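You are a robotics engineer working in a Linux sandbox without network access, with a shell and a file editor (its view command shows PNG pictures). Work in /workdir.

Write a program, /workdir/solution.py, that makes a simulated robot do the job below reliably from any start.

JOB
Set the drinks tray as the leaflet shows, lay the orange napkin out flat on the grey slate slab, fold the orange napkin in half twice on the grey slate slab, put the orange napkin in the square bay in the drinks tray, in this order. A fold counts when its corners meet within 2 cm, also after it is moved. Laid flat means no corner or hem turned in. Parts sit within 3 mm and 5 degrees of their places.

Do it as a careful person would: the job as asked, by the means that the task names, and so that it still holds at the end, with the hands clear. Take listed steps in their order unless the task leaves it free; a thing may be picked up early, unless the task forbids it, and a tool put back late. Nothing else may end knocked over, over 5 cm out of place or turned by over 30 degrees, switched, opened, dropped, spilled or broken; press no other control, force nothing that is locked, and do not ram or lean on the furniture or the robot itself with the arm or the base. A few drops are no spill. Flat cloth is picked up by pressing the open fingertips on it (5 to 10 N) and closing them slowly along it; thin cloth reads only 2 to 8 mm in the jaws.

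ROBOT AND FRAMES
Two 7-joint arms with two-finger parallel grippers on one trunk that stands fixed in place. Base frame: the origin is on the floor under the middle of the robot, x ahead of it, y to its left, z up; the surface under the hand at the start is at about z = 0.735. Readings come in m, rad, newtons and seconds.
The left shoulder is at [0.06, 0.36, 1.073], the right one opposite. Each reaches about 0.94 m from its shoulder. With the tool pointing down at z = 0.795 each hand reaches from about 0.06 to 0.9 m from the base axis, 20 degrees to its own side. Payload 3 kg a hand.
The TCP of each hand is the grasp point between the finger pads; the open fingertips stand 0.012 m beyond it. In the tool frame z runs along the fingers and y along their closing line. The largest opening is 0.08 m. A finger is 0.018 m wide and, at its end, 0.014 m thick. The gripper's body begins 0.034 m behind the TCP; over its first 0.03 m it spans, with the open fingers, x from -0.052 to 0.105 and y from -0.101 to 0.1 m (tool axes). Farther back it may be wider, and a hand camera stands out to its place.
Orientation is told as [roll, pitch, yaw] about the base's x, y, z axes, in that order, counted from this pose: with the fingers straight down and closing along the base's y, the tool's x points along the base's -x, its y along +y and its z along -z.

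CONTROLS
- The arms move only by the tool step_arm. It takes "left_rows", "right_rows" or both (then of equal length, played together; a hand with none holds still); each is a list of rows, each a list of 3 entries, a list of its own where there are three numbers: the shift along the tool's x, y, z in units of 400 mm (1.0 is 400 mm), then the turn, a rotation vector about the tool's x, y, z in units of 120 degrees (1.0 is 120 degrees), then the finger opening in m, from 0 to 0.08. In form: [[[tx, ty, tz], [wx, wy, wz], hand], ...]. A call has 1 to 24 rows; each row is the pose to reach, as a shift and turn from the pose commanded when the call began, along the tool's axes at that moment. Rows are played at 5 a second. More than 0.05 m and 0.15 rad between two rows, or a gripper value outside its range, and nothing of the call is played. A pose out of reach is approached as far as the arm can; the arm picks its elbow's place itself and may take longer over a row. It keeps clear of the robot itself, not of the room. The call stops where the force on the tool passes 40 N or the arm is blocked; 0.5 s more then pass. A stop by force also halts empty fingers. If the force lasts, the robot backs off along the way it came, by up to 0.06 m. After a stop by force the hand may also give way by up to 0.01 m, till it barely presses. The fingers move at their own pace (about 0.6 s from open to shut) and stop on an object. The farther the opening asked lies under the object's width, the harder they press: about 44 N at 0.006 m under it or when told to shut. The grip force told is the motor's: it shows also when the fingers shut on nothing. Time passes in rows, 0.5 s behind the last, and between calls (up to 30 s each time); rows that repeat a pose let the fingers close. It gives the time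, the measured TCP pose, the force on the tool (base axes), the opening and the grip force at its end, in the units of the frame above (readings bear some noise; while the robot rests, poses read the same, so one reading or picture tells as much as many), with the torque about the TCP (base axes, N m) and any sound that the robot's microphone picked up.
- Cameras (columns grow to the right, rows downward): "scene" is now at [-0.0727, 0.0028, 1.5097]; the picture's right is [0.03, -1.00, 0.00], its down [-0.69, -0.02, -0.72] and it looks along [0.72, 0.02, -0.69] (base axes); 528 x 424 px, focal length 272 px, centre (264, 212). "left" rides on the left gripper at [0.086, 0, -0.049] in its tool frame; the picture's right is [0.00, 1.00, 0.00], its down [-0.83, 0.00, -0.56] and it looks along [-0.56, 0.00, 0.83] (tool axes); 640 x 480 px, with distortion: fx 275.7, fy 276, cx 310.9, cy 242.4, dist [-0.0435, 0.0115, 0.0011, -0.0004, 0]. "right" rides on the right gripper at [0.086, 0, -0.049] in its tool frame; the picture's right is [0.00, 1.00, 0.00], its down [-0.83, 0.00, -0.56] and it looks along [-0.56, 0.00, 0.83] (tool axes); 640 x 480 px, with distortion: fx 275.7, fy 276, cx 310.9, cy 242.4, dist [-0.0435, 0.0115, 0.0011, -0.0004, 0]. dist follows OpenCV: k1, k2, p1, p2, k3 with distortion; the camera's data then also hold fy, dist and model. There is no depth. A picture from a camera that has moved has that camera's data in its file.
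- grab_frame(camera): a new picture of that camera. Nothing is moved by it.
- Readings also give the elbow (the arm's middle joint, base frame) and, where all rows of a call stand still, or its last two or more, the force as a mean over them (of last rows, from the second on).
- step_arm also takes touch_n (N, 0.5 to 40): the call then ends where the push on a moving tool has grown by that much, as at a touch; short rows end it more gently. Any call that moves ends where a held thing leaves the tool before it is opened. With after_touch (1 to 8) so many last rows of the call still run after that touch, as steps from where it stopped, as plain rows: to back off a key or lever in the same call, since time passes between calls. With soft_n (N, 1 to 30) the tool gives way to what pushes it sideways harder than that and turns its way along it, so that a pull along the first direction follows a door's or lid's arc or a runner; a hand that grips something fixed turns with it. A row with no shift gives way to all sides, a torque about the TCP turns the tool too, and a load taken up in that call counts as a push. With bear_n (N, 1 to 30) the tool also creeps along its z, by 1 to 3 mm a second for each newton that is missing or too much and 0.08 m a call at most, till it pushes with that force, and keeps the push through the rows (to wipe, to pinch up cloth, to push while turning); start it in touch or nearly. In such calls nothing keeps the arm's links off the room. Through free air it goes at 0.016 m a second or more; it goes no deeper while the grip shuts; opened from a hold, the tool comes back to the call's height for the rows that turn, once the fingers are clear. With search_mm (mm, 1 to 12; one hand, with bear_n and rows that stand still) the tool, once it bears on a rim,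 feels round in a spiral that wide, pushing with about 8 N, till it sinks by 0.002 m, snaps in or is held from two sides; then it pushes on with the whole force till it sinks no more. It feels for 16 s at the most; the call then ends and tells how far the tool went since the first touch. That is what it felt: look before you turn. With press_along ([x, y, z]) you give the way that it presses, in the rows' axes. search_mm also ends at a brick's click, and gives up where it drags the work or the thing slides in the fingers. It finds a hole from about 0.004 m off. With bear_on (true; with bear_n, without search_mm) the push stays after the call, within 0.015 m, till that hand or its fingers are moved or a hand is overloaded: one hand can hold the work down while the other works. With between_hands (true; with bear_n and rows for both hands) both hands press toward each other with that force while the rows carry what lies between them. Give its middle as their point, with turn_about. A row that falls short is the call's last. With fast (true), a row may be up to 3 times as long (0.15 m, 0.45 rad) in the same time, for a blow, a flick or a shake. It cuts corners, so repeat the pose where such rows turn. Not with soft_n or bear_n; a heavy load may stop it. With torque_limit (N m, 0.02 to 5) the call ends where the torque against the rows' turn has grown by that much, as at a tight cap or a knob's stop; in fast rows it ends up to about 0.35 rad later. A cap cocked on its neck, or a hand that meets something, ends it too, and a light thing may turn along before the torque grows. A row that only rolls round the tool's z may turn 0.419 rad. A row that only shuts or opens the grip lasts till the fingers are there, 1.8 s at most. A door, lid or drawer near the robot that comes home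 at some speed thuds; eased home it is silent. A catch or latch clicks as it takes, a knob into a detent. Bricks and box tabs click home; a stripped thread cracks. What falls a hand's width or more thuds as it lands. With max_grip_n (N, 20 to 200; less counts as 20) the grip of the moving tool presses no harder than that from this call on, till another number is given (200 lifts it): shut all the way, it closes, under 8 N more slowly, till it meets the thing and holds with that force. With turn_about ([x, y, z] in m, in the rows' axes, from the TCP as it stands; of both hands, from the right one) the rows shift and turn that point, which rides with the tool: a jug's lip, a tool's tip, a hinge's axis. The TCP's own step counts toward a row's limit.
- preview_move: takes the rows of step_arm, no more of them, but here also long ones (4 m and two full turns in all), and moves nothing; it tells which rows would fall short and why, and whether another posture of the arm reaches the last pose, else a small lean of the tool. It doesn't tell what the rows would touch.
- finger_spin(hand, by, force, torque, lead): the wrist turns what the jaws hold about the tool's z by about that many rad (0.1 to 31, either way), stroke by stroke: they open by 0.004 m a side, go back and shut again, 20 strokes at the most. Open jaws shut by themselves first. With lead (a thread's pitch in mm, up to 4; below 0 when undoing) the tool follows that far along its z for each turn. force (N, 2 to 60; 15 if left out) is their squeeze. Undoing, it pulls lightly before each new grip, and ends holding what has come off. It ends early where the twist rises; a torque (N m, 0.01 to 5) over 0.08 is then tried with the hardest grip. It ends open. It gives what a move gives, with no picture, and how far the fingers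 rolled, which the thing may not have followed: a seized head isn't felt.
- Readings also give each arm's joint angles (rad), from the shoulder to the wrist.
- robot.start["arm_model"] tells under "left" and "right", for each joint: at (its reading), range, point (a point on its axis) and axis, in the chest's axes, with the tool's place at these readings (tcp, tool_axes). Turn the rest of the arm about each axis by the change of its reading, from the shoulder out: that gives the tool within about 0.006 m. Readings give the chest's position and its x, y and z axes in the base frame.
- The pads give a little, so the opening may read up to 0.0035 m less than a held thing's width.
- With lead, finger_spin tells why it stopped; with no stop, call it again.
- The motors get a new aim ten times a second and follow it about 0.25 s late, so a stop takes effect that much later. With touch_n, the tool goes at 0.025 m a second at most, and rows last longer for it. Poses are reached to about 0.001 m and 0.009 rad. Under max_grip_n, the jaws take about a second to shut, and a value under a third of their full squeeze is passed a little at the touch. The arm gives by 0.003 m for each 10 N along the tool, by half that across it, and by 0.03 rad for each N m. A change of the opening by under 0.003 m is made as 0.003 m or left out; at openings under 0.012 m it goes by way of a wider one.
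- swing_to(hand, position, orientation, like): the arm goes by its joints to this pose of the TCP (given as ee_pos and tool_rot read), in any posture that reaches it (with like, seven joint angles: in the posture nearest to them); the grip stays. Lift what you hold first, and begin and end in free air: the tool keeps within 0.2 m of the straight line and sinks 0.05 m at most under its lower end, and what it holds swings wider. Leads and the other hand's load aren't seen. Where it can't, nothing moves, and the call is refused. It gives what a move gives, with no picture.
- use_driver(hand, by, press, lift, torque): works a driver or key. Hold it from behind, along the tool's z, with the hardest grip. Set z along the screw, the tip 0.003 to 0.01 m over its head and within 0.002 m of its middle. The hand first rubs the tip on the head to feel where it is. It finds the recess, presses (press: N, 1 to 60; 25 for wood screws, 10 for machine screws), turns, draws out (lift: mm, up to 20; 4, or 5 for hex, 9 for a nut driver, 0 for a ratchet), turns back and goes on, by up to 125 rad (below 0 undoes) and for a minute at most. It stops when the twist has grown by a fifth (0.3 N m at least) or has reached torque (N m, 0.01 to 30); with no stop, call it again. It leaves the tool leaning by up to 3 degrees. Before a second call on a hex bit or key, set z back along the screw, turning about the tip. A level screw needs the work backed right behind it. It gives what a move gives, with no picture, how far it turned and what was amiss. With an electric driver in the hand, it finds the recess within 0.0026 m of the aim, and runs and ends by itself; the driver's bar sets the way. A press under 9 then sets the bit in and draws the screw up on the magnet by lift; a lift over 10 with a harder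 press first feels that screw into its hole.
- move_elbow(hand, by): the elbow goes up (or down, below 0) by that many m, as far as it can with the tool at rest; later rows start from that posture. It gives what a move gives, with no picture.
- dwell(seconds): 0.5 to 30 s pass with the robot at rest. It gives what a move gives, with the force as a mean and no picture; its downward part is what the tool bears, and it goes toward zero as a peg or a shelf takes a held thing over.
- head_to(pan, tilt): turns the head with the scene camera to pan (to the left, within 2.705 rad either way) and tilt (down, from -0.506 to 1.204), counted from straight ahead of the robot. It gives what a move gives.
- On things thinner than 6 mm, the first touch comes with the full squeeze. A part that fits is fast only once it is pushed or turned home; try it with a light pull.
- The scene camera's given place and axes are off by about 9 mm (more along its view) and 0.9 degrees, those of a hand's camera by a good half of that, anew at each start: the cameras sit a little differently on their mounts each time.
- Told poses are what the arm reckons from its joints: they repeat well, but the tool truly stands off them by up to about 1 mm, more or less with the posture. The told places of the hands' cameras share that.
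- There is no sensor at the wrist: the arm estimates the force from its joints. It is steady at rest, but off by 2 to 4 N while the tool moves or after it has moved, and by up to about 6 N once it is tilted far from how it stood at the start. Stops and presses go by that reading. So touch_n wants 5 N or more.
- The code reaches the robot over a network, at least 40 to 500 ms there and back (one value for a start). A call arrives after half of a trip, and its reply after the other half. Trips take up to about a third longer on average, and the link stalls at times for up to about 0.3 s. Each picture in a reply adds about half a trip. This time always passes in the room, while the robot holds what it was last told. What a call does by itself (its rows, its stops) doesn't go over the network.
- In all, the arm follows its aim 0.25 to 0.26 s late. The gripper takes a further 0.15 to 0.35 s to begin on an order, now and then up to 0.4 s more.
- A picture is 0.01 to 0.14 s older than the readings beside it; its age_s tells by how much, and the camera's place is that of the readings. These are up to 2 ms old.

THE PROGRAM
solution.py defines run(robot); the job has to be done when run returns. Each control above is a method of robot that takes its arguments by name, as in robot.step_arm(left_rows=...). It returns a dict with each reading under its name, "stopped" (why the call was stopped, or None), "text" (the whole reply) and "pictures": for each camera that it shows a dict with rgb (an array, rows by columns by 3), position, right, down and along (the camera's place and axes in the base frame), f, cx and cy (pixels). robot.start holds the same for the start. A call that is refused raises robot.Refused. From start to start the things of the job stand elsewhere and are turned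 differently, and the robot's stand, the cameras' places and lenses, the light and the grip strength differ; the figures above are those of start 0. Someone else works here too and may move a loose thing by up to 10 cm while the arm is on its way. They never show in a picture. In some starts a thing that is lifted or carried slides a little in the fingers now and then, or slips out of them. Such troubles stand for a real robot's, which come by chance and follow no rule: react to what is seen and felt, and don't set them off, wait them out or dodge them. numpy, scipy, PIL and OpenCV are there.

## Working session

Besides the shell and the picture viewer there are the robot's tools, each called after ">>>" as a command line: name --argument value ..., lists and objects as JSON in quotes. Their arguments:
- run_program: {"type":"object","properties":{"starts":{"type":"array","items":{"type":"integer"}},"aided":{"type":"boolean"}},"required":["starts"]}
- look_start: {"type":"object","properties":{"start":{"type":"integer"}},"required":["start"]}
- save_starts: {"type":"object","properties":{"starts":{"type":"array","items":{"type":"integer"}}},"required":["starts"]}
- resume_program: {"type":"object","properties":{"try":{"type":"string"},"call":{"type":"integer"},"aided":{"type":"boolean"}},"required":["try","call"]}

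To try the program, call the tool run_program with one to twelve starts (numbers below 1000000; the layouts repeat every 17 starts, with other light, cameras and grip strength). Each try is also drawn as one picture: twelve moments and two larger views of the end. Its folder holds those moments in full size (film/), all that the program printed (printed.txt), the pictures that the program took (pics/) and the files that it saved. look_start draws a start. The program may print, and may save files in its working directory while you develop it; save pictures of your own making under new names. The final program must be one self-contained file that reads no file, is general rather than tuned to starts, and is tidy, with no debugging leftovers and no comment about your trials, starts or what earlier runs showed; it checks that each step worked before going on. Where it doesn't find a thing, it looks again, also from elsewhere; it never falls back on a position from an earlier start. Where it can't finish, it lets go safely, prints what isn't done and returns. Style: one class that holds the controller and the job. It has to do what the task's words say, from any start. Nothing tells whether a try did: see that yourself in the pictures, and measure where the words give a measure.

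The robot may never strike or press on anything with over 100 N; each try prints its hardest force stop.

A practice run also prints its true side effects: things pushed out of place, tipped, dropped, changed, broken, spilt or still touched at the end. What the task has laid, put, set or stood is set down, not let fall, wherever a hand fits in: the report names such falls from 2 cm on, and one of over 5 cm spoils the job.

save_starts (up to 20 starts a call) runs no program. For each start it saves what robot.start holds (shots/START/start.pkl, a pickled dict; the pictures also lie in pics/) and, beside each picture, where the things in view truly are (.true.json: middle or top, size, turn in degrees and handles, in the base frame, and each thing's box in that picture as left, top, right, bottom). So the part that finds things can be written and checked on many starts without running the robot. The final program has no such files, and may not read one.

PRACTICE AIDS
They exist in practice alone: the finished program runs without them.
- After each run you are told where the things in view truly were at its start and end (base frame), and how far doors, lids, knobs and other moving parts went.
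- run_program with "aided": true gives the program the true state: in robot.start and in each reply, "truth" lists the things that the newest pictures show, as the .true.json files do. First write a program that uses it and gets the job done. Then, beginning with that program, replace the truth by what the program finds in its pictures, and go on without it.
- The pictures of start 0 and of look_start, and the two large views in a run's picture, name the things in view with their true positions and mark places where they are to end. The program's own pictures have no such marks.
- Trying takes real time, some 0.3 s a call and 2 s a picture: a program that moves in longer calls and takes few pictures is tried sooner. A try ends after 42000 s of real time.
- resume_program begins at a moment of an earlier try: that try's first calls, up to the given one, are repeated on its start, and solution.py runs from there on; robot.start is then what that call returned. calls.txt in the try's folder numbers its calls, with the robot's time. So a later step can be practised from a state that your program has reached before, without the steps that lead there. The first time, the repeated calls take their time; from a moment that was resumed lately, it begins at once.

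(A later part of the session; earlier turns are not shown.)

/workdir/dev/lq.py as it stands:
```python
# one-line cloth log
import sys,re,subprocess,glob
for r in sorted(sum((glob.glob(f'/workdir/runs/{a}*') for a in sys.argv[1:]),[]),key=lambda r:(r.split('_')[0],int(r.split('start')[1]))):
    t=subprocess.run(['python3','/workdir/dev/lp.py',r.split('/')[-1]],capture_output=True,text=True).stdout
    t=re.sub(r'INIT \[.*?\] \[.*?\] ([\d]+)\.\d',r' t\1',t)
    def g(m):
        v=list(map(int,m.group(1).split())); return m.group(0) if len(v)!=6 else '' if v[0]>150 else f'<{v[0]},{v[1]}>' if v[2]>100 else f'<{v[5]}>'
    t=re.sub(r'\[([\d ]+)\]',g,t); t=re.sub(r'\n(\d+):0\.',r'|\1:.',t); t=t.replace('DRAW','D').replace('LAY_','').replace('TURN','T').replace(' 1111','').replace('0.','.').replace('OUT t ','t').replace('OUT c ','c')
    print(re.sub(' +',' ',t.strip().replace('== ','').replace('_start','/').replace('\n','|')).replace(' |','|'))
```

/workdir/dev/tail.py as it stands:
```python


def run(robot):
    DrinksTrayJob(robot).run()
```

```bash
cd /workdir; cat dev/p6_tray.py
```

```text
    # ----------------------------------------------------------- taking stock

    def tour(self, hand):
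        """Pictures of the tray and the table round it from this hand's side."""
        self.make_room_for(hand)
        views = []
        for x, y, z, yaw, pitch in TOURS[hand] if self.mount[hand].any() else CLOSE_LOOKS[hand] + TOURS[hand]:
            self.travel(hand, (x, self.tray[1] + y, z + 0.08 * bool(self.held[hand])), attitude(yaw, pitch), None if self.held[hand] else 0.08)
            views.append(self.look(hand))
        return views

    def locate_tray(self, views):
        """Find the tray in one hand's pictures and, the first time, the mount of that hand's camera from it."""
        hand = views[0].camera
        mount = self.mount[hand]
        calibrate = None if mount.any() else hand
        rough = self.spot_tray(views, None if calibrate else self.tray)
        flipped = np.append(self.on_tray(2 * BAY_MIDDLE, rough), rough[2] + np.pi)
        fits = []
        for guess in (self.tray, rough, flipped) if calibrate else (self.tray, rough):
            self.tray, self.mount[hand] = guess, mount
            self.follow_tray()
            fits.append((np.median(self.fit_tray(views, (18, 10, 5), calibrate)), self.tray, self.mount[hand]))
        _, self.tray, self.mount[hand] = max(fits, key=lambda fit: fit[0])
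        for view in views:
            self.mask_fingers(view)
        found = np.median(self.fit_tray(views, (3, 2), calibrate)) > 0.5
        self.follow_tray()
        if not found:
            self.mount[hand] = mount
        elif calibrate:
            self.balance_colours(views)
        return found

    def find_tray(self, hand):
        """The pictures of a tour that shows the tray; the head looks for it anew if a tour does not."""
        for _ in range(3):
            views = self.tour(hand)
            if self.locate_tray(views):
                return views[-len(TOURS[hand]):]
            self.park(hand)
            self.tray = self.spot_tray([self.look("scene")])
            self.follow_tray()
        raise Unfinished("the tray is not found")

    def tray_stays(self, view, least):
        """Correct the tray's pose from a picture; False if too few of its edges are where they were."""
        before = self.tray
        if self.fit_tray([view], (6, 3, 2))[0] < least:
            self.tray = before
            return False
        self.follow_tray()
        return True

    def survey(self):
        """Find the tray, the leaflet, the parts that sit in their places and the loose ones."""
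        self.parts = [part for part in self.parts if part.seat is not None]
        views = self.find_tray("left") + self.find_tray("right")
        self.find_leaflet(views)
        self.find_heap(views)
        seated = [goal for goal in self.goals() if self.sits_well(views, goal)]
        self.parts = [goal for goal in self.goals() if any(top.seat == goal.seat and top.foot[2] >= goal.foot[2] for top in seated)]
        for kind in COUNTS:
            if self.missing(kind):
                self.parts += self.detect(views, kind, self.missing(kind))
        for kind in BLOBS:
            for point in self.blobs(views, kind, self.missing(kind) + 2) if self.missing(kind) else ():
                part = self.fit_tumbled(self.inspect(point), kind, point)
                least = 0.33 if np.any(length((self.heap - point)[:, :2]) < 0.02) else 0.15
                new = all(length(self.middle(part) - self.middle(other)) > 0.02 for other in self.of_kind(kind))
                if new and part.quality > 0.5 and part.quality * part.vote > least:
                    self.parts.append(part)
                if not self.missing(kind):
                    break

    def missing(self, kind):
        return COUNTS[kind] - len(self.of_kind(kind))

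    def of_kind(self, kind):
        return [part for part in self.parts if part.kind == kind]

    def follow_tray(self):
        for part in self.parts:
            if part.seat is not None:
                part.foot[:2] = self.on_tray(part.seat)

    # ---------------------------------------------------------- choosing grips

    @staticmethod
    def grip_poses(part, pitches, yaws):
        """The tool's poses for grips on the part with these angles to its axis."""
        pitches, yaws = (angles.ravel() for angles in np.meshgrid(pitches, yaws, indexing="ij"))
        slant = np.minimum(np.abs(pitches), 1.3)
        heights = GRIPS[part.kind][0] + 0.012 * np.cos(slant) + 0.009 * np.sin(slant)
        axes = rotation(swing(UP, part.axis)) @ Rotation.from_euler("yz", np.c_[pitches, yaws]).as_matrix() @ FINGERS_DOWN
        short = 0.004 * ramp(slant, 0.4, 0.7)
        return part.foot + (heights - short * np.cos(slant))[:, None] * part.axis - short[:, None] * axes[..., 2], axes

    def grip_costs(self, hand, part, spread):
        """For each pitch and yaw, how cramped and awkward a grip on the part is."""
        positions, axes = self.grip_poses(part, PITCHES, YAWS)
        opening = GRIPS[part.kind][1] + spread
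        lean, twist = self.lean_and_twist(hand, positions, axes)
        twist = np.abs(twist - self.easy_yaw(hand, positions))
        spare = np.minimum(self.spare_reach(hand, positions, axes), self.spare_reach(hand, positions + 0.06 * UP, axes))
        tips = positions[:, 2] - np.abs(axes[:, 2]) @ [0.009, opening / 2 + 0.014, 0.012]
        possible = (spare > 0.003) & (spare < 0.5) & (twist < 2.7) & (length(lean) < 1.3)
        possible &= (tips > self.surface_points(part)[:, 2].min() + 0.001) & (SIDE[hand] * positions[:, 1] > -0.24)
        costs = np.full(len(positions), np.inf)
        if possible.any():
            room = self.clearance(hand, positions[possible], axes[possible], opening, self.obstacles(part))
            grazing_view = ramp((axes @ GAZE)[:, 2], -0.8, -0.45)
            awkward = 0.8 * length(lean) ** 2 + 0.5 * grazing_view + 0.4 * ramp(spare, 0.02, 0.0) + 0.3 * ramp(twist, 2.3, 2.7) + 0.02 * twist
            costs[possible] = 8 * np.exp(-room / 0.005) + awkward[possible]
        return costs.reshape(len(PITCHES), len(YAWS))

    def plan_move(self, part, goal, known):
        """The cheapest hand, pitch and yaws to take the part and put it at the goal."""
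        plans = []
        for hand in HANDS:
            for end in (part, goal):
                if (hand, id(end)) not in known:
                    known[hand, id(end)] = self.grip_costs(hand, end, 0.016 if end.seat is None else 0.008)
            wheeling = 0.2 * np.abs(np.sin(PITCHES))[:, None, None] * wrap(YAWS[:, None] - YAWS) ** 2 * (part.axis @ goal.axis > 0.99)
            total = known[hand, id(part)][:, :, None] + known[hand, id(goal)][:, None, :] + wheeling
            pitch, take, put = np.unravel_index(total.argmin(), total.shape)
            plans.append(SimpleNamespace(cost=1.0 + total.min(), hand=hand, part=part, goal=goal, pitch=PITCHES[pitch], take=YAWS[take], put=YAWS[put]))
        return min(plans, key=lambda plan: plan.cost)

    def halfway_spots(self, part, margin):
        """Free places in front of the tray and in its bay where the part can be put down, the roomiest first."""
        places = self.grid((0.55, self.tray[1] - 0.2), (0.82, 0.14), 0.01).reshape(-1, 2)
        inside = self.in_tray(places)
        in_bay = np.all(np.abs(inside - BAY_MIDDLE) < BAY_HALF - margin, axis=1)
        others = np.concatenate([self.heap] + [self.surface_points(other) for other in self.parts if other is not part])[:, :2]
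        room = length(places[:, None] - others).min(axis=1)
        score = np.where((room > margin) & (in_bay | (np.abs(inside[:, 1]) > TRAY_HALF[1] + margin)), np.minimum(room, margin + 0.03), -1.0)
        score -= 0.05 * length(places - [0.6, 0.0])
        spots = []
        while score.max() > 0 and len(spots) < 3:
            best = score.argmax()
            spots.append(at(places[best], TRAY_FLOOR if in_bay[best] else TABLE))
            score[length(places - places[best]) < 0.08] = -1.0
        return spots

    def plan_step(self, candidates, goal):
        """The move to the goal or, where new grips on the way are easier, the first move of that way."""
        known = {}
        direct = min((self.plan_move(part, goal, known) for part in candidates), key=lambda plan: (plan.cost, -plan.part.axis[2]))
        part, ways = direct.part, [(direct.cost, direct)]
        if direct.cost > 3.5:
            radius, height = PROFILES[part.kind].max(axis=0)
            standing = [self.part(part.kind, spot) for spot in self.halfway_spots(part, 0.04)]
            lying = [self.part(part.kind, spot + radius * UP - axis * height / 2, axis)
                     for spot in (self.halfway_spots(part, max(0.04, height / 2 + 0.01)) if part.axis[2] < 0.8 else ())
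                     for axis in at(heading(YAWS[::6]), 0.0)]
            everything, self.parts = self.parts, [other for other in self.parts if other is not part]
            onward = [(0.0, goal)]
            for stops in (standing, lying):
                may_roll = [stop.axis[2] < 0.5 and stop.foot[2] < TRAY_FLOOR + radius - 0.001 for stop in stops]
                onward += [(2 * risk + min(rest + self.plan_move(stop, then, known).cost for rest, then in onward), stop)
                           for risk, stop in zip(may_roll, stops)]
            ways = [(rest + plan.cost, plan) for rest, stop in onward for plan in [self.plan_move(part, stop, known)]]
            self.parts = everything
        cost, plan = min(ways, key=lambda way: way[0])
        plan.total = cost
        return plan

    # --------------------------------------------------------- setting the tray

    def carried(self, hand, pose=None):
        """The held part as it is in the room when the tool has this pose."""
        position, axes = pose or self.pose(hand)
        held = self.held[hand]
        return self.part(held.kind, position + axes @ held.foot, axes @ held.axis)

    def note_held(self, hand, part):
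        position, axes = self.pose(hand)
        self.held[hand] = self.part(part.kind, (part.foot - position) @ axes, part.axis @ axes)

    def see_again(self, hand, part, span, doubt=0.0):
        """Correct a loose part's place from a new picture, less so in depth where that is in doubt; False if it is not there."""
        upright = part.axis[2] > 0.95
        freedoms = SLIDING if upright else np.vstack([SLIDING, self.pivoting(part, self.middle(part), UP)])
        hidden = PROFILES["ring"][-1, 1] if part.kind == "stopper" and upright else 0.0
        seen = self.fit_part([self.look(hand)], part, span, freedoms, hidden)
        if seen.quality > 0.45:
            ahead = unit(at(np.cross(self.pose(hand)[1][:, 1], UP), 0.0))
            part.foot, part.axis = seen.foot - doubt * upright * ((seen.foot - part.foot) @ ahead) * ahead, seen.axis
        return seen.quality > 0.45

    def take(self, plan):
        """Grip the part; False if it is not there."""
        hand, part, width = plan.hand, plan.part, GRIPS[plan.part.kind][1]

        def grip():
            return [pose[0] for pose in self.grip_poses(part, plan.pitch, plan.take)]

        self.make_room_for(hand)
        above = self.surface_points(part)[:, 2].max() + 0.03
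        if self.travel(hand, at(grip()[0], above), grip()[1], width + 0.016) or not self.see_again(hand, part, 0.007):
            return False
        self.move(hand, at(grip()[0], above), grip()[1])
        self.move(hand, *grip(), step=0.005, touch_n=7)
        if self.pose(hand)[0][2] > grip()[0][2] + 0.004 or not self.see_again(hand, part, 0.004, 0.6):
            return False
        self.move(hand, *grip())
        self.fingers(hand, [width + 0.008, width + 0.002, width - 0.004, 0.0])
        if abs(self.width(hand) - width) > 0.007:
            self.fingers(hand, [width + 0.016])
            return False
        self.parts = [other for other in self.parts if other is not part]
        self.see_again(hand, part, 0.003, 0.8)
        self.note_held(hand, part)
        return True

    def holds(self, hand):
        return self.width(hand) > GRIPS[self.held[hand].kind][1] / 2

    def bring(self, hand, position, axes):
        """Travel with the held part; False if it is lost on the way or the hand does not get there."""
        for _ in range(3):
            if self.travel(hand, position, axes):
                self.fingers(hand, [0.0] * 2)
            if not self.holds(hand) or length(self.pose(hand)[0] - position) < 0.015:
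                return self.holds(hand)
        return False

    def check_held(self, view, hidden=0.0):
        """Follow the held part if it has clearly slid or turned between the pads."""
        part, (position, axes) = self.carried(view.camera), view.tool
        freedoms = np.vstack([axes.T[::2] @ FLOATING, self.pivoting(part, position, axes[:, 1])])
        still = self.fit_part([view], part, 0.0005, axes.T[1:2] @ FLOATING, hidden)
        moved = max((self.fit_part([view], part, span, freedoms, hidden) for span in (0.003, 0.007, 0.012)), key=lambda fit: fit.quality)
        if moved.quality > max(0.55, still.quality + 0.2):
            self.note_held(view.camera, moved)

    def pose_for(self, hand, goal, axes):
        """The tool's pose near these axes that brings the held part to the goal."""
        held = self.held[hand]
        axes = rotation(swing(axes @ held.axis, goal.axis)) @ axes
        return goal.foot - axes @ held.foot, axes

    def aim_at_seat(self, view, goal):
        """Correct the goal from a picture taken over it; False if the tray is not where it was."""
        self.paint_part(view, view.free, self.carried(view.camera), 0, 0.003)
        stays = self.tray_stays(view, 0.4)
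        goal.foot[:2] = self.on_tray(goal.seat)
        return stays

    def put(self, plan):
        """Set the held part down at the plan's goal; False if it is lost or does not go in."""
        hand, goal = plan.hand, plan.goal
        depth = CLOSES[goal.kind][1] if goal.kind in CLOSES else TRAY_TOP - TRAY_FLOOR
        axes = self.grip_poses(goal, plan.pitch, plan.put)[1][0]
        for reach in (4, 6, 9):
            position, axes = self.pose_for(hand, goal, axes)
            if not self.bring(hand, position + (depth + 0.02) * UP, axes):
                return False
            view = self.look(hand)
            self.check_held(view)
            if goal.seat is not None and not self.aim_at_seat(view, goal):
                self.find_tray(hand)
                goal.foot[:2] = self.on_tray(goal.seat)
                if not self.bring(hand, self.pose_for(hand, goal, axes)[0] + (depth + 0.02) * UP, axes):
                    return False
            position, axes = self.pose_for(hand, goal, axes)
            self.move(hand, position + (depth + 0.005) * UP, axes, step=0.01)
            self.move(hand, position + (depth + 0.003) * UP, axes)
            self.move(hand, position - 0.006 * UP, axes, step=0.003, touch_n=6)
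            if self.holds(hand) and goal.seat is not None and self.pose(hand)[0][2] > position[2] + 0.0015:
                self.feel_for_seat(hand, goal, reach)
                self.check_held(self.look(hand), depth)
            if not self.holds(hand):
                return False
            if self.middle(self.carried(hand))[2] < self.middle(goal)[2] + min(0.005, depth / 2):
                self.let_go(hand, goal)
                return True
        return False

    def feel_for_seat(self, hand, goal, reach):
        """Search round with the held part; as long as that stays on the rim, it slides up in the fingers as they sink."""
        before = self.carried(hand)
        found = self.fingers(hand, [0.0] * 3, bear_n=8, search_mm=reach, press_along=(-UP @ self.pose(hand)[1]).tolist())
        on_rim = abs(before.foot[2] - TRAY_TOP) < 0.004 and goal.kind not in CLOSES
        if on_rim and not found and self.carried(hand).foot[2] > before.foot[2] - 0.008:
            self.note_held(hand, self.part(goal.kind, at(self.carried(hand).foot, TRAY_TOP), before.axis))

    def let_go(self, hand, part):
        self.fingers(hand, [GRIPS[part.kind][1] + 0.008] * 2)
        self.held[hand] = None
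        self.parts.append(part)
        self.move(hand, self.pose(hand)[0] + 0.04 * UP, step=0.02)

    def sits_well(self, views, part):
        depth = CLOSES[part.kind][1] if part.kind in CLOSES else TRAY_TOP - TRAY_FLOOR
        views = [view for view in views if self.in_sight(view, self.project(view, self.middle(part)[None]), self.unhidden(view, part))[0]]
        if not views or self.colour_vote(views, part) < 0.25:
            return False
        fits = [self.fit_part([view], part, 0.003, SLIDING, depth + 0.001) for view in views]
        return np.median([fit.quality for fit in fits]) > 0.55 and length(np.median([fit.foot for fit in fits], axis=0) - part.foot) < 0.0036

    def confirm(self, plan):
        """See that a part just let go sits in its place, pressing a closure home if it stands proud."""
        hand, part = plan.hand, plan.goal
        if self.sits_well([self.look(hand)], part):
            return True
        if part.kind in CLOSES:
            axes = self.pose(hand)[1]
            top = part.foot + PROFILES[part.kind][-1, 1] * UP - 0.012 * axes[:, 2]
            self.move(hand, top + 0.025 * UP, axes, 0.0)
            self.move(hand, top - 0.01 * UP, step=0.003, touch_n=15)
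            self.move(hand, top + 0.03 * UP, step=0.02)
        views = self.inspect(self.middle(part), 2)
        self.fit_tray(views)
        self.follow_tray()
        if not self.sits_well(views, part):
            part.seat = None
        return part.seat is not None

    def goals(self):
        """The parts as the leaflet shows them, in its order."""
        goals = []
        for closure, (base, depth) in CLOSES.items():
            for kind, rise in ((base, 0.0), (closure, PROFILES[base][-1, 1] - depth)):
                goals.append(self.part(kind, at(self.on_tray(SEATS[base][0]), TRAY_FLOOR + rise), seat=SEATS[base][0]))
        far_first = sorted(SEATS["glass"], key=lambda seat: seat[0] / 2 - self.on_tray(seat)[0])
        return goals + [self.part("glass", at(self.on_tray(seat), TRAY_FLOOR), seat=seat) for seat in far_first]

    def open_goals(self):
        return [goal for goal in self.goals() if all(part.seat != goal.seat for part in self.of_kind(goal.kind))]

    def seat_part(self, goal):
        """Bring a part to its seat; False if it is not found, is lost or does not sit well."""
        for _ in range(5):
            goal.foot[:2] = self.on_tray(goal.seat)
            candidates = [part for part in self.of_kind(goal.kind) if part.seat is None]
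            candidates = [part for part in candidates if np.all(np.abs(self.in_tray(part.foot)) < TRAY_HALF)] or candidates
            for part in candidates:
                if length(part.foot - goal.foot) < 0.003 and part.axis[2] > 0.995:
                    part.foot, part.axis, part.seat = goal.foot, UP, goal.seat
                    return True
            plan = self.plan_step(candidates, goal) if candidates else None
            if not plan or (plan.cost > 4.5 and self.draw_clear(plan.part)):
                return False
            if plan.total > 60:
                raise Unfinished(f"the hands cannot get at the {goal.kind}")
            if not self.take(plan):
                return False
            if not self.put(plan):
                self.put_back(plan)
                return False
            if plan.goal is goal:
                return self.confirm(plan)
        return False

    def draw_clear(self, part):
        """Slide a fallen part away from what it has rolled against, with the fingertips astride its top; False if that is not done."""
        body, middle, radius = self.surface_points(part), self.middle(part), PROFILES[part.kind][:, 0].max()
        others = self.obstacles(part)
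        others = others[length(others[:, None] - body).min(axis=1) < 0.022]
        if part.axis[2] > 0.8 or not len(others) or body[:, 2].min() > TRAY_FLOOR + 0.005:
            return False
        spots = middle[:2] + [[0.0], [0.035]] * unit(middle[:2] - others[:, :2].mean(axis=0))
        for hand, yaw in itertools.product(sorted(HANDS, key=lambda hand: -SIDE[hand] * middle[1]), (0.0, np.pi)):
            route = [self.footing(hand, spot, [bearing(part.axis) + yaw], radius, np.ptp(body[:, 2])) for spot in spots]
            if all(axes is not None for axes in route):
                self.make_room_for(hand)
                self.travel(hand, at(middle, body[:, 2].max() + 0.03), route[0], radius)
                self.move(hand, middle, step=0.004, touch_n=6)
                self.move(hand, at(spots[1], self.pose(hand)[0][2]), step=0.004, bear_n=4, press_along=(-UP @ route[0]).tolist())
                self.move(hand, self.pose(hand)[0] + 0.04 * UP, step=0.005)
                return True
        return False

    def put_back(self, plan):
        """Set a part that would not go in down where that is easiest, be it where it was taken from."""
        stops = [plan.part] + [self.part(plan.part.kind, spot) for spot in self.halfway_spots(plan.part, 0.04)]
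        costs = np.array([self.grip_costs(plan.hand, stop, 0.016)[PITCHES == plan.pitch][0] for stop in stops])
        plan.goal, plan.put = stops[costs.min(axis=1).argmin()], YAWS[costs.argmin() % len(YAWS)]
        if self.holds(plan.hand) and not self.put(plan) and self.holds(plan.hand):
            raise Unfinished(f"the {plan.part.kind} cannot be set down")
        self.held[plan.hand] = None

    def set_tray(self):
        """Fill the seats, taking stock anew after anything unforeseen and at the end."""
        self.tray = self.spot_tray([self.view_of("scene", self.robot.start["pictures"]["scene"])])
        self.survey()
        for _ in range(10):
            for goal in self.open_goals():
                if not self.seat_part(goal):
                    break
            self.survey()
            if not self.open_goals():
                return
        raise Unfinished("the tray lacks its " + ", ".join(goal.kind for goal in self.open_goals()))
```

```bash
cd /workdir; for s in 142 150; do n=$(grep -n -i "thud\|shatter\|left the tool\|crack\|sound\|break" runs/049_start$s/log.txt | head -1 | cut -d: -f1); echo == $s line $n; sed -n "$((n-9)),$((n+8))p" runs/049_start$s/log.txt | cut -c1-300; done
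```

```text
== 142 line 217
   tray 89 [ 0.7 -0.3  0.5] [0.62]
  !left [0.3 0.7 5.1] 539.4 657.2 [0.7321, 0.1386, 0.7924] [-0.003, 0.355, 0.784] [1.0, 0.3, 0.8] 0.0369 38.4 stopped in row 8 (left hand): the force on the tool changed by as much []
 put True [-0.1  0.   1.1] 542.0 659.5 [0.7316, 0.1384, 0.8318] [0.003, 0.348, 0.787] [0.4, 0.4, -0.6] 0.0447 0.0  []
   fit 90 glass [-0.6  0.2  0. ] [0. 0. 0.] q 0.78 err [-0.6  0.2  1.1]
PLAN glass left cost 1.1 [  0. -75. -60.] [0.5353 0.0581 0.735 ] [0.7383 0.1936 0.744 ]  542.0
   fit 91 glass [ 0.6 -1.2  0. ] [0. 0. 0.] q 0.79 err [-0.2 -1.2  0.1]
   fit 92 glass [ 0.1 -1.2  0. ] [0. 0. 0.] q 0.80 err [-0.1 -2.3  0.1]
   fit 93 glass [ 0.2 -0.7  0. ] [0. 0. 0.] q 0.81 err [-0.1 -2.3  0.1]
 take True 557.4 675.8 [0.5361, 0.0561, 0.7822] [0.005, -0.003, -1.311] [1.2, 0.3, 1.3] 0.0378 38.6  []
  !left [-164.5 -112.    45. ] 559.3 677.8 [0.5741, 0.0816, 0.8692] [0.005, -0.002, -1.257] [-0.2, 0.1, 0.4] 0.0 29.8 stopped in row 6 (left hand): the held thing left the tool; the comman []
 put False [ 6.3 55.6  1.1] 560.3 678.7 [0.5741, 0.082, 0.869] [0.007, -0.002, -1.256] [0.3, -0.8, 0.2] 0.0 29.7  []
   tray 98 [-0.1 -0.   0.8] [0.88 0.9  0.8  0.85 0.88]
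   tray 98 [ 3.3 -4.6  1. ] [0.82 0.81 0.79 0.77 0.8 ]
   tray 98 [ 0. -0. -0.] [0.86 0.88 0.89 0.86 0.9 ]
SWING left True [0.38 0.56 1.03] True [-0.59 -0.48  0.03  2.67  0.01  0.95 -0.8 ] [-1.  0. -0.] None
   tray 104 [-0.2  1.8  1.6] [0.88 0.92 0.86 0.9  0.98 0.97]
   tray 104 [3.1 5.2 1.7] [0.81 0.87 0.79 0.86 0.93 0.88]
   tray 104 [ 0.   0.1 -0. ] [0.92 0.96 0.9  0.94 0.96 0.94]
== 150 line 102
   tray 45 [ 0.1 -0.6 -2. ] [0.92]
  !right [0.4 0.5 5.1] 228.6 296.9 [0.8678, -0.225, 0.7915] [0.007, 0.256, 2.227] [0.9, -0.4, -0.1] 0.0364 24.7 stopped in row 8 (right hand): the force on the tool changed by as muc []
 put True [-0.7 -0.   1.1] 231.2 299.4 [0.8676, -0.2264, 0.8309] [0.007, 0.256, 2.226] [1.3, -1.3, -1.9] 0.0455 0.0  []
   fit 46 glass [ 0.6 -0.9  0. ] [0. 0. 0.] q 0.85 err [-0.1 -0.9  1.1]
PLAN glass right cost 1.6 [-10.  60.  60.] [0.538 0.013 0.735] [ 0.7996 -0.1745  0.744 ]  231.2
   fit 47 glass [-0.3 -0.3  0. ] [0. 0. 0.] q 0.72 err [-0.3 -0.4  0.1]
   fit 48 glass [1.4 1.4 0. ] [0. 0. 0.] q 0.66 err [1.1 1.  0.1]
   fit 49 glass [1.4 0.6 0. ] [0. 0. 0.] q 0.55 err [0.8 1.6 0.1]
 take True 246.7 322.0 [0.5386, 0.0121, 0.7829] [0.004, -0.18, 1.052] [0.5, -0.8, 0.7] 0.035 24.8  []
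  !right [-260.6  188.4   50.5] 248.2 323.5 [0.5383, 0.0132, 0.8754] [0.002, -0.182, 1.052] [-0.1, 0.4, 0.4] 0.0 17.6 stopped in row 4 (right hand): the held thing left the tool; the comma []
 put False [-65.4  -5.5   1.1] 249.1 324.4 [0.5384, 0.0133, 0.8755] [0.002, -0.182, 1.052] [-0.3, 0.2, 1.0] 0.0 16.9  []
   tray 54 [1.3 0.5 6.8] [0.91 0.92 0.93 0.92 0.87]
   tray 54 [ 5.7 -2.3  6.8] [0.9  0.87 0.86 0.89 0.88]
   tray 54 [-0.   0.  -0.2] [0.92 0.97 0.9  0.95 0.93]
SWING left True [0.38 0.56 1.03] True [-0.59 -0.48  0.03  2.66  0.02  0.95 -0.8 ] [ 0. -1. -0.] None
   tray 60 [-1.6 -0.  -2.2] [0.91 0.93 0.85 0.89 0.92 0.88]
   tray 60 [ 4.1  5.7 -2.3] [0.84 0.94 0.84 0.85 0.93 0.87]
   tray 60 [-0.   0.1  0. ] [0.9  0.97 0.94 0.91 0.94 0.89]
```

```bash
cd /workdir; ls runs | head -80; du -sh runs; python3 dev/lq.py 049 2>&1 | cut -c1-900 | head -60
```

```text
002_start1
003_start0
004_start0
005_start0
005_start1
005_start3
005_start4
006_start0
006_start1
006_start10
006_start12
006_start13
006_start19
006_start24
006_start28
006_start3
006_start5
006_start6
006_start9
007_start0
007_start1
007_start9
008_start12
008_start14
008_start2
008_start5
008_start7
008_start9
009_start0
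009_start11
009_start3
009_start8
010_start0
010_start10
010_start13
010_start6
011_start0
011_start12
011_start13
012_start0
012_start1
012_start10
012_start12
012_start9
013_start1
014_start1
015_start1
016_start1
017_start0
017_start1
017_start12
017_start3
017_start6
018_start0
018_start1
018_start12
018_start3
018_start6
019_start0
019_start1
019_start12
019_start3
019_start6
020_start15
020_start17
020_start20
020_start22
020_start23
020_start29
020_start36
020_start42
021_start0
022_start3
023_start3
024_start3
025_start3
026_start3
027_start3
028_start3
029_start3
4.1G	runs
049/142
049/143 t423|79:.26 0001 OPEN p2.1 t267~1 p.0 p1.1 S292 L.75 c236~0 p2.1 S236 H.83 L.65|87:.64 D|88:.97 0111 WIPE|89:.97 HANG|90:.8 D|91:.96 FOLD D|92:.96|97:.5 <9,10> T|98:.5 <9,10>|99:.5 <10,10> FOLD D|100:.51 <10,18>|105:.27 1101 <20> STOW tray 106 [ .4 -.2 1.6] [.97] T|107:.27 0111 <20> D|108:.27 <21> tray 116 [-.2 -.1 -.8] [.94] 0110 <18> END
049/144 t509|95:.33 0101 OPEN p2.4 t269~1 p2.2 S302 L.80 c233~1 p2.2 S235 H.79 L.67|102:.7 D|103:.95 FOLD D|104:.94|109:.5 <7,12> T|110:.5 <7,12>|111:.5 <7,12> FOLD D|112:.51 <9,12>|117:.26 <10> STOW tray 118 [ .9 -.1 .1] [.85] T|119:.26 <10> D|120:.25 <11> tray 128 [ .1 . -.8] [.86] <9> END
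049/145 t603|89:.4 1010 OPEN p2.2 t265~2 p1.9 S282 L.69 c218~0 p1.9 S231 H.69 L.71|96:.74 D|97:.96 FOLD D|98:.94 !r(lost)|103:.5 1011 <11,21> MIS fold>folded|104:.5 1011 OPEN p1.9 t273~3 p.0 p2.2 S315 L.49 c192~1 p2.2 S203 H.70 L.63|112:.66 D|113:.97 FOLD D|114:.95|119:.51 <6,7> T|120:.5 <6,8>|121:.5 <6,8> FOLD D|122:.51 <5,7>|127:.26 <10> STOW tray 128 [-.2 -.4 1. ] [.88] T|129:.26 <10>|130:.27 <10> D|131:.27 <13> tray 139 [ . -. -1.2] [.87] 1110 <9> END
049/146 t450|81:.31 0001 OPEN p2.4 t248~0 p1.7 S298 L.69 c220~0 p1.9 S232 H.69 L.71|88:.7 D|89:.98 FOLD D|90:.94 !r(lost)|95:.51 <9,10> T|96:.51 <8,9>|97:.51 <7,9> FOLD D|98:.51 <7,9>|103:.26 1011 <14> STOW tray 104 [ .3 -.1 1.1] [.97] T|105:.27 1110 <13>|106:.27 <12> D|107:.26 <12> tray 115 [ .3 .5 -.2] [.97] <12> END
049/147 t555|110:.3 0101 OPEN p2.1 t278~1 p1.8 S327 L.56 c211~0 p2.1 S233 H.69 L.64|117:.68 D|118:.95 HANG|119:.83 1110 D|120:.95 FOLD D|121:.94 !l(lost)|126:.51 <4,21> T|127:.52 1110 <5,21>|128:.49 1110 <5,21> FOLD D|129:.51 <4,34>|134:.27 1001 <20> STOW tray 135 [-. .8 .3] [.94] T|136:.26 0111 <21> D|137:.26 <22> tray 145 [-.4 -.2 .1] [.86] 1110 <27> END
049/148 t388|79:.42 0001 OPEN p2.3 t263~1 p2.1 S287 L.81 c230~0 p2.1 S235 H.86 L.72|86:.74 D|87:.96 HANG|88:.81 0110 D|89:.95 FOLD D|90:.95|95:.51 <7,8> T|96:.49 <7,8> FOLD D|97:.5 <7,8>|102:.26 <13> STOW tray 103 [-.8 -.4 1.8] [.94] T|104:.26 <14> D|105:.26 <17> tray 113 [-2.6 -.8 -2.7] [.67] !l(reach) tray 118 [-.3 -.1 -1.1] [.92 .89 .92 .94 .84] tray 118 [ 5.1 -5.3 -.8] [.86 .74 .77 .84 .82] tray 118 [ . -. .3] [.98 .89 .9 .91 .87] <12> END
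049/149 t594|82:.36 0001 OPEN p2.0 t274~3 p1.8 S334 L.70 c141~1 p1.8 t347~2 p43.2 p44.2 p44.2 MIS right pinch_corner|91:.48 1000 D|92:.41 1000 OPEN p2.0 t261~21 p7.0 S287 L.58 c244~1 p2.0 S236 H.73 L.58|99:.39|100:.39|101:.39 Not done: lay the napkin out flat, fold the napkin twice, put the napkin in the bay (the napkin is nowhere within reach) END
049/150
049/151 t462|79:.32 0101 OPEN p2.3 t259~3 p2.3 S299 L.59 c214~1 p2.0 S222 H.63 L.60|86:.65 D|87:.95 0111 WIPE|88:.96 HANG|89:.82 0111 D|90:.98 FOLD D|91:.97|96:.51 <5,5> T|97:.51 <5,5>|98:.49 <4,5> FOLD D|99:.51 <5,11>|104:.26 <7> STOW tray 105 [.5 1.4 2.4] [.9] T|106:.26 <7> D|107:.26 <8> tray 115 [.4 . .1] [.91] <9> END
049/152 t563|99:.3 0001 OPEN p2.5 t242~5 p2.0 S290 L.54 c210~0 !l(lost) p1.8 S236 H.68 L.64|106:.69 D|107:.95 FOLD D|108:.95|113:.5 <2,8> T|114:.5 <2,6>|115:.51 <3,7> FOLD D|116:.5 <5,7>|121:.26 <7> STOW tray 122 [ .1 -.1 1.9] [.86] T|123:.26 <6> D|124:.27 <9> tray 132 [-.4 .1 -.2] [.85] <9> END
049/153 t487|82:.31 0001 OPEN p2.2 t278~0 p1.9 S305 L.74 c234~1 p2.2 S235 H.84 L.69|89:.73 D|90:.96 FOLD D|91:.93|96:.49 <17,20> T|97:.49 1110 <17,19>|98:.48 <17,18> FOLD D|99:.49 1110 <18,25>|104:.26 1101 <18> STOW tray 105 [ .2 -.1 -1.7] [.99] T|106:.26 0111 <19>|107:.27 0111 <19> D|108:.27 <22> tray 116 [. .1 .1] [.98] <19> END
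```

```bash
cd /workdir; wc -l dev/p*.py dev/tail.py
```

```text
   177 dev/p0_head.py
    79 dev/p1_motion.py
    95 dev/p2_camera.py
    99 dev/p3_trayvision.py
   245 dev/p4_partvision.py
   142 dev/p5_plan.py
   396 dev/p6_tray.py
   118 dev/p7_clothvision.py
   405 dev/p8_cloth.py
   233 dev/p9_fold.py
    10 dev/pv.py
     4 dev/tail.py
  2003 total
```

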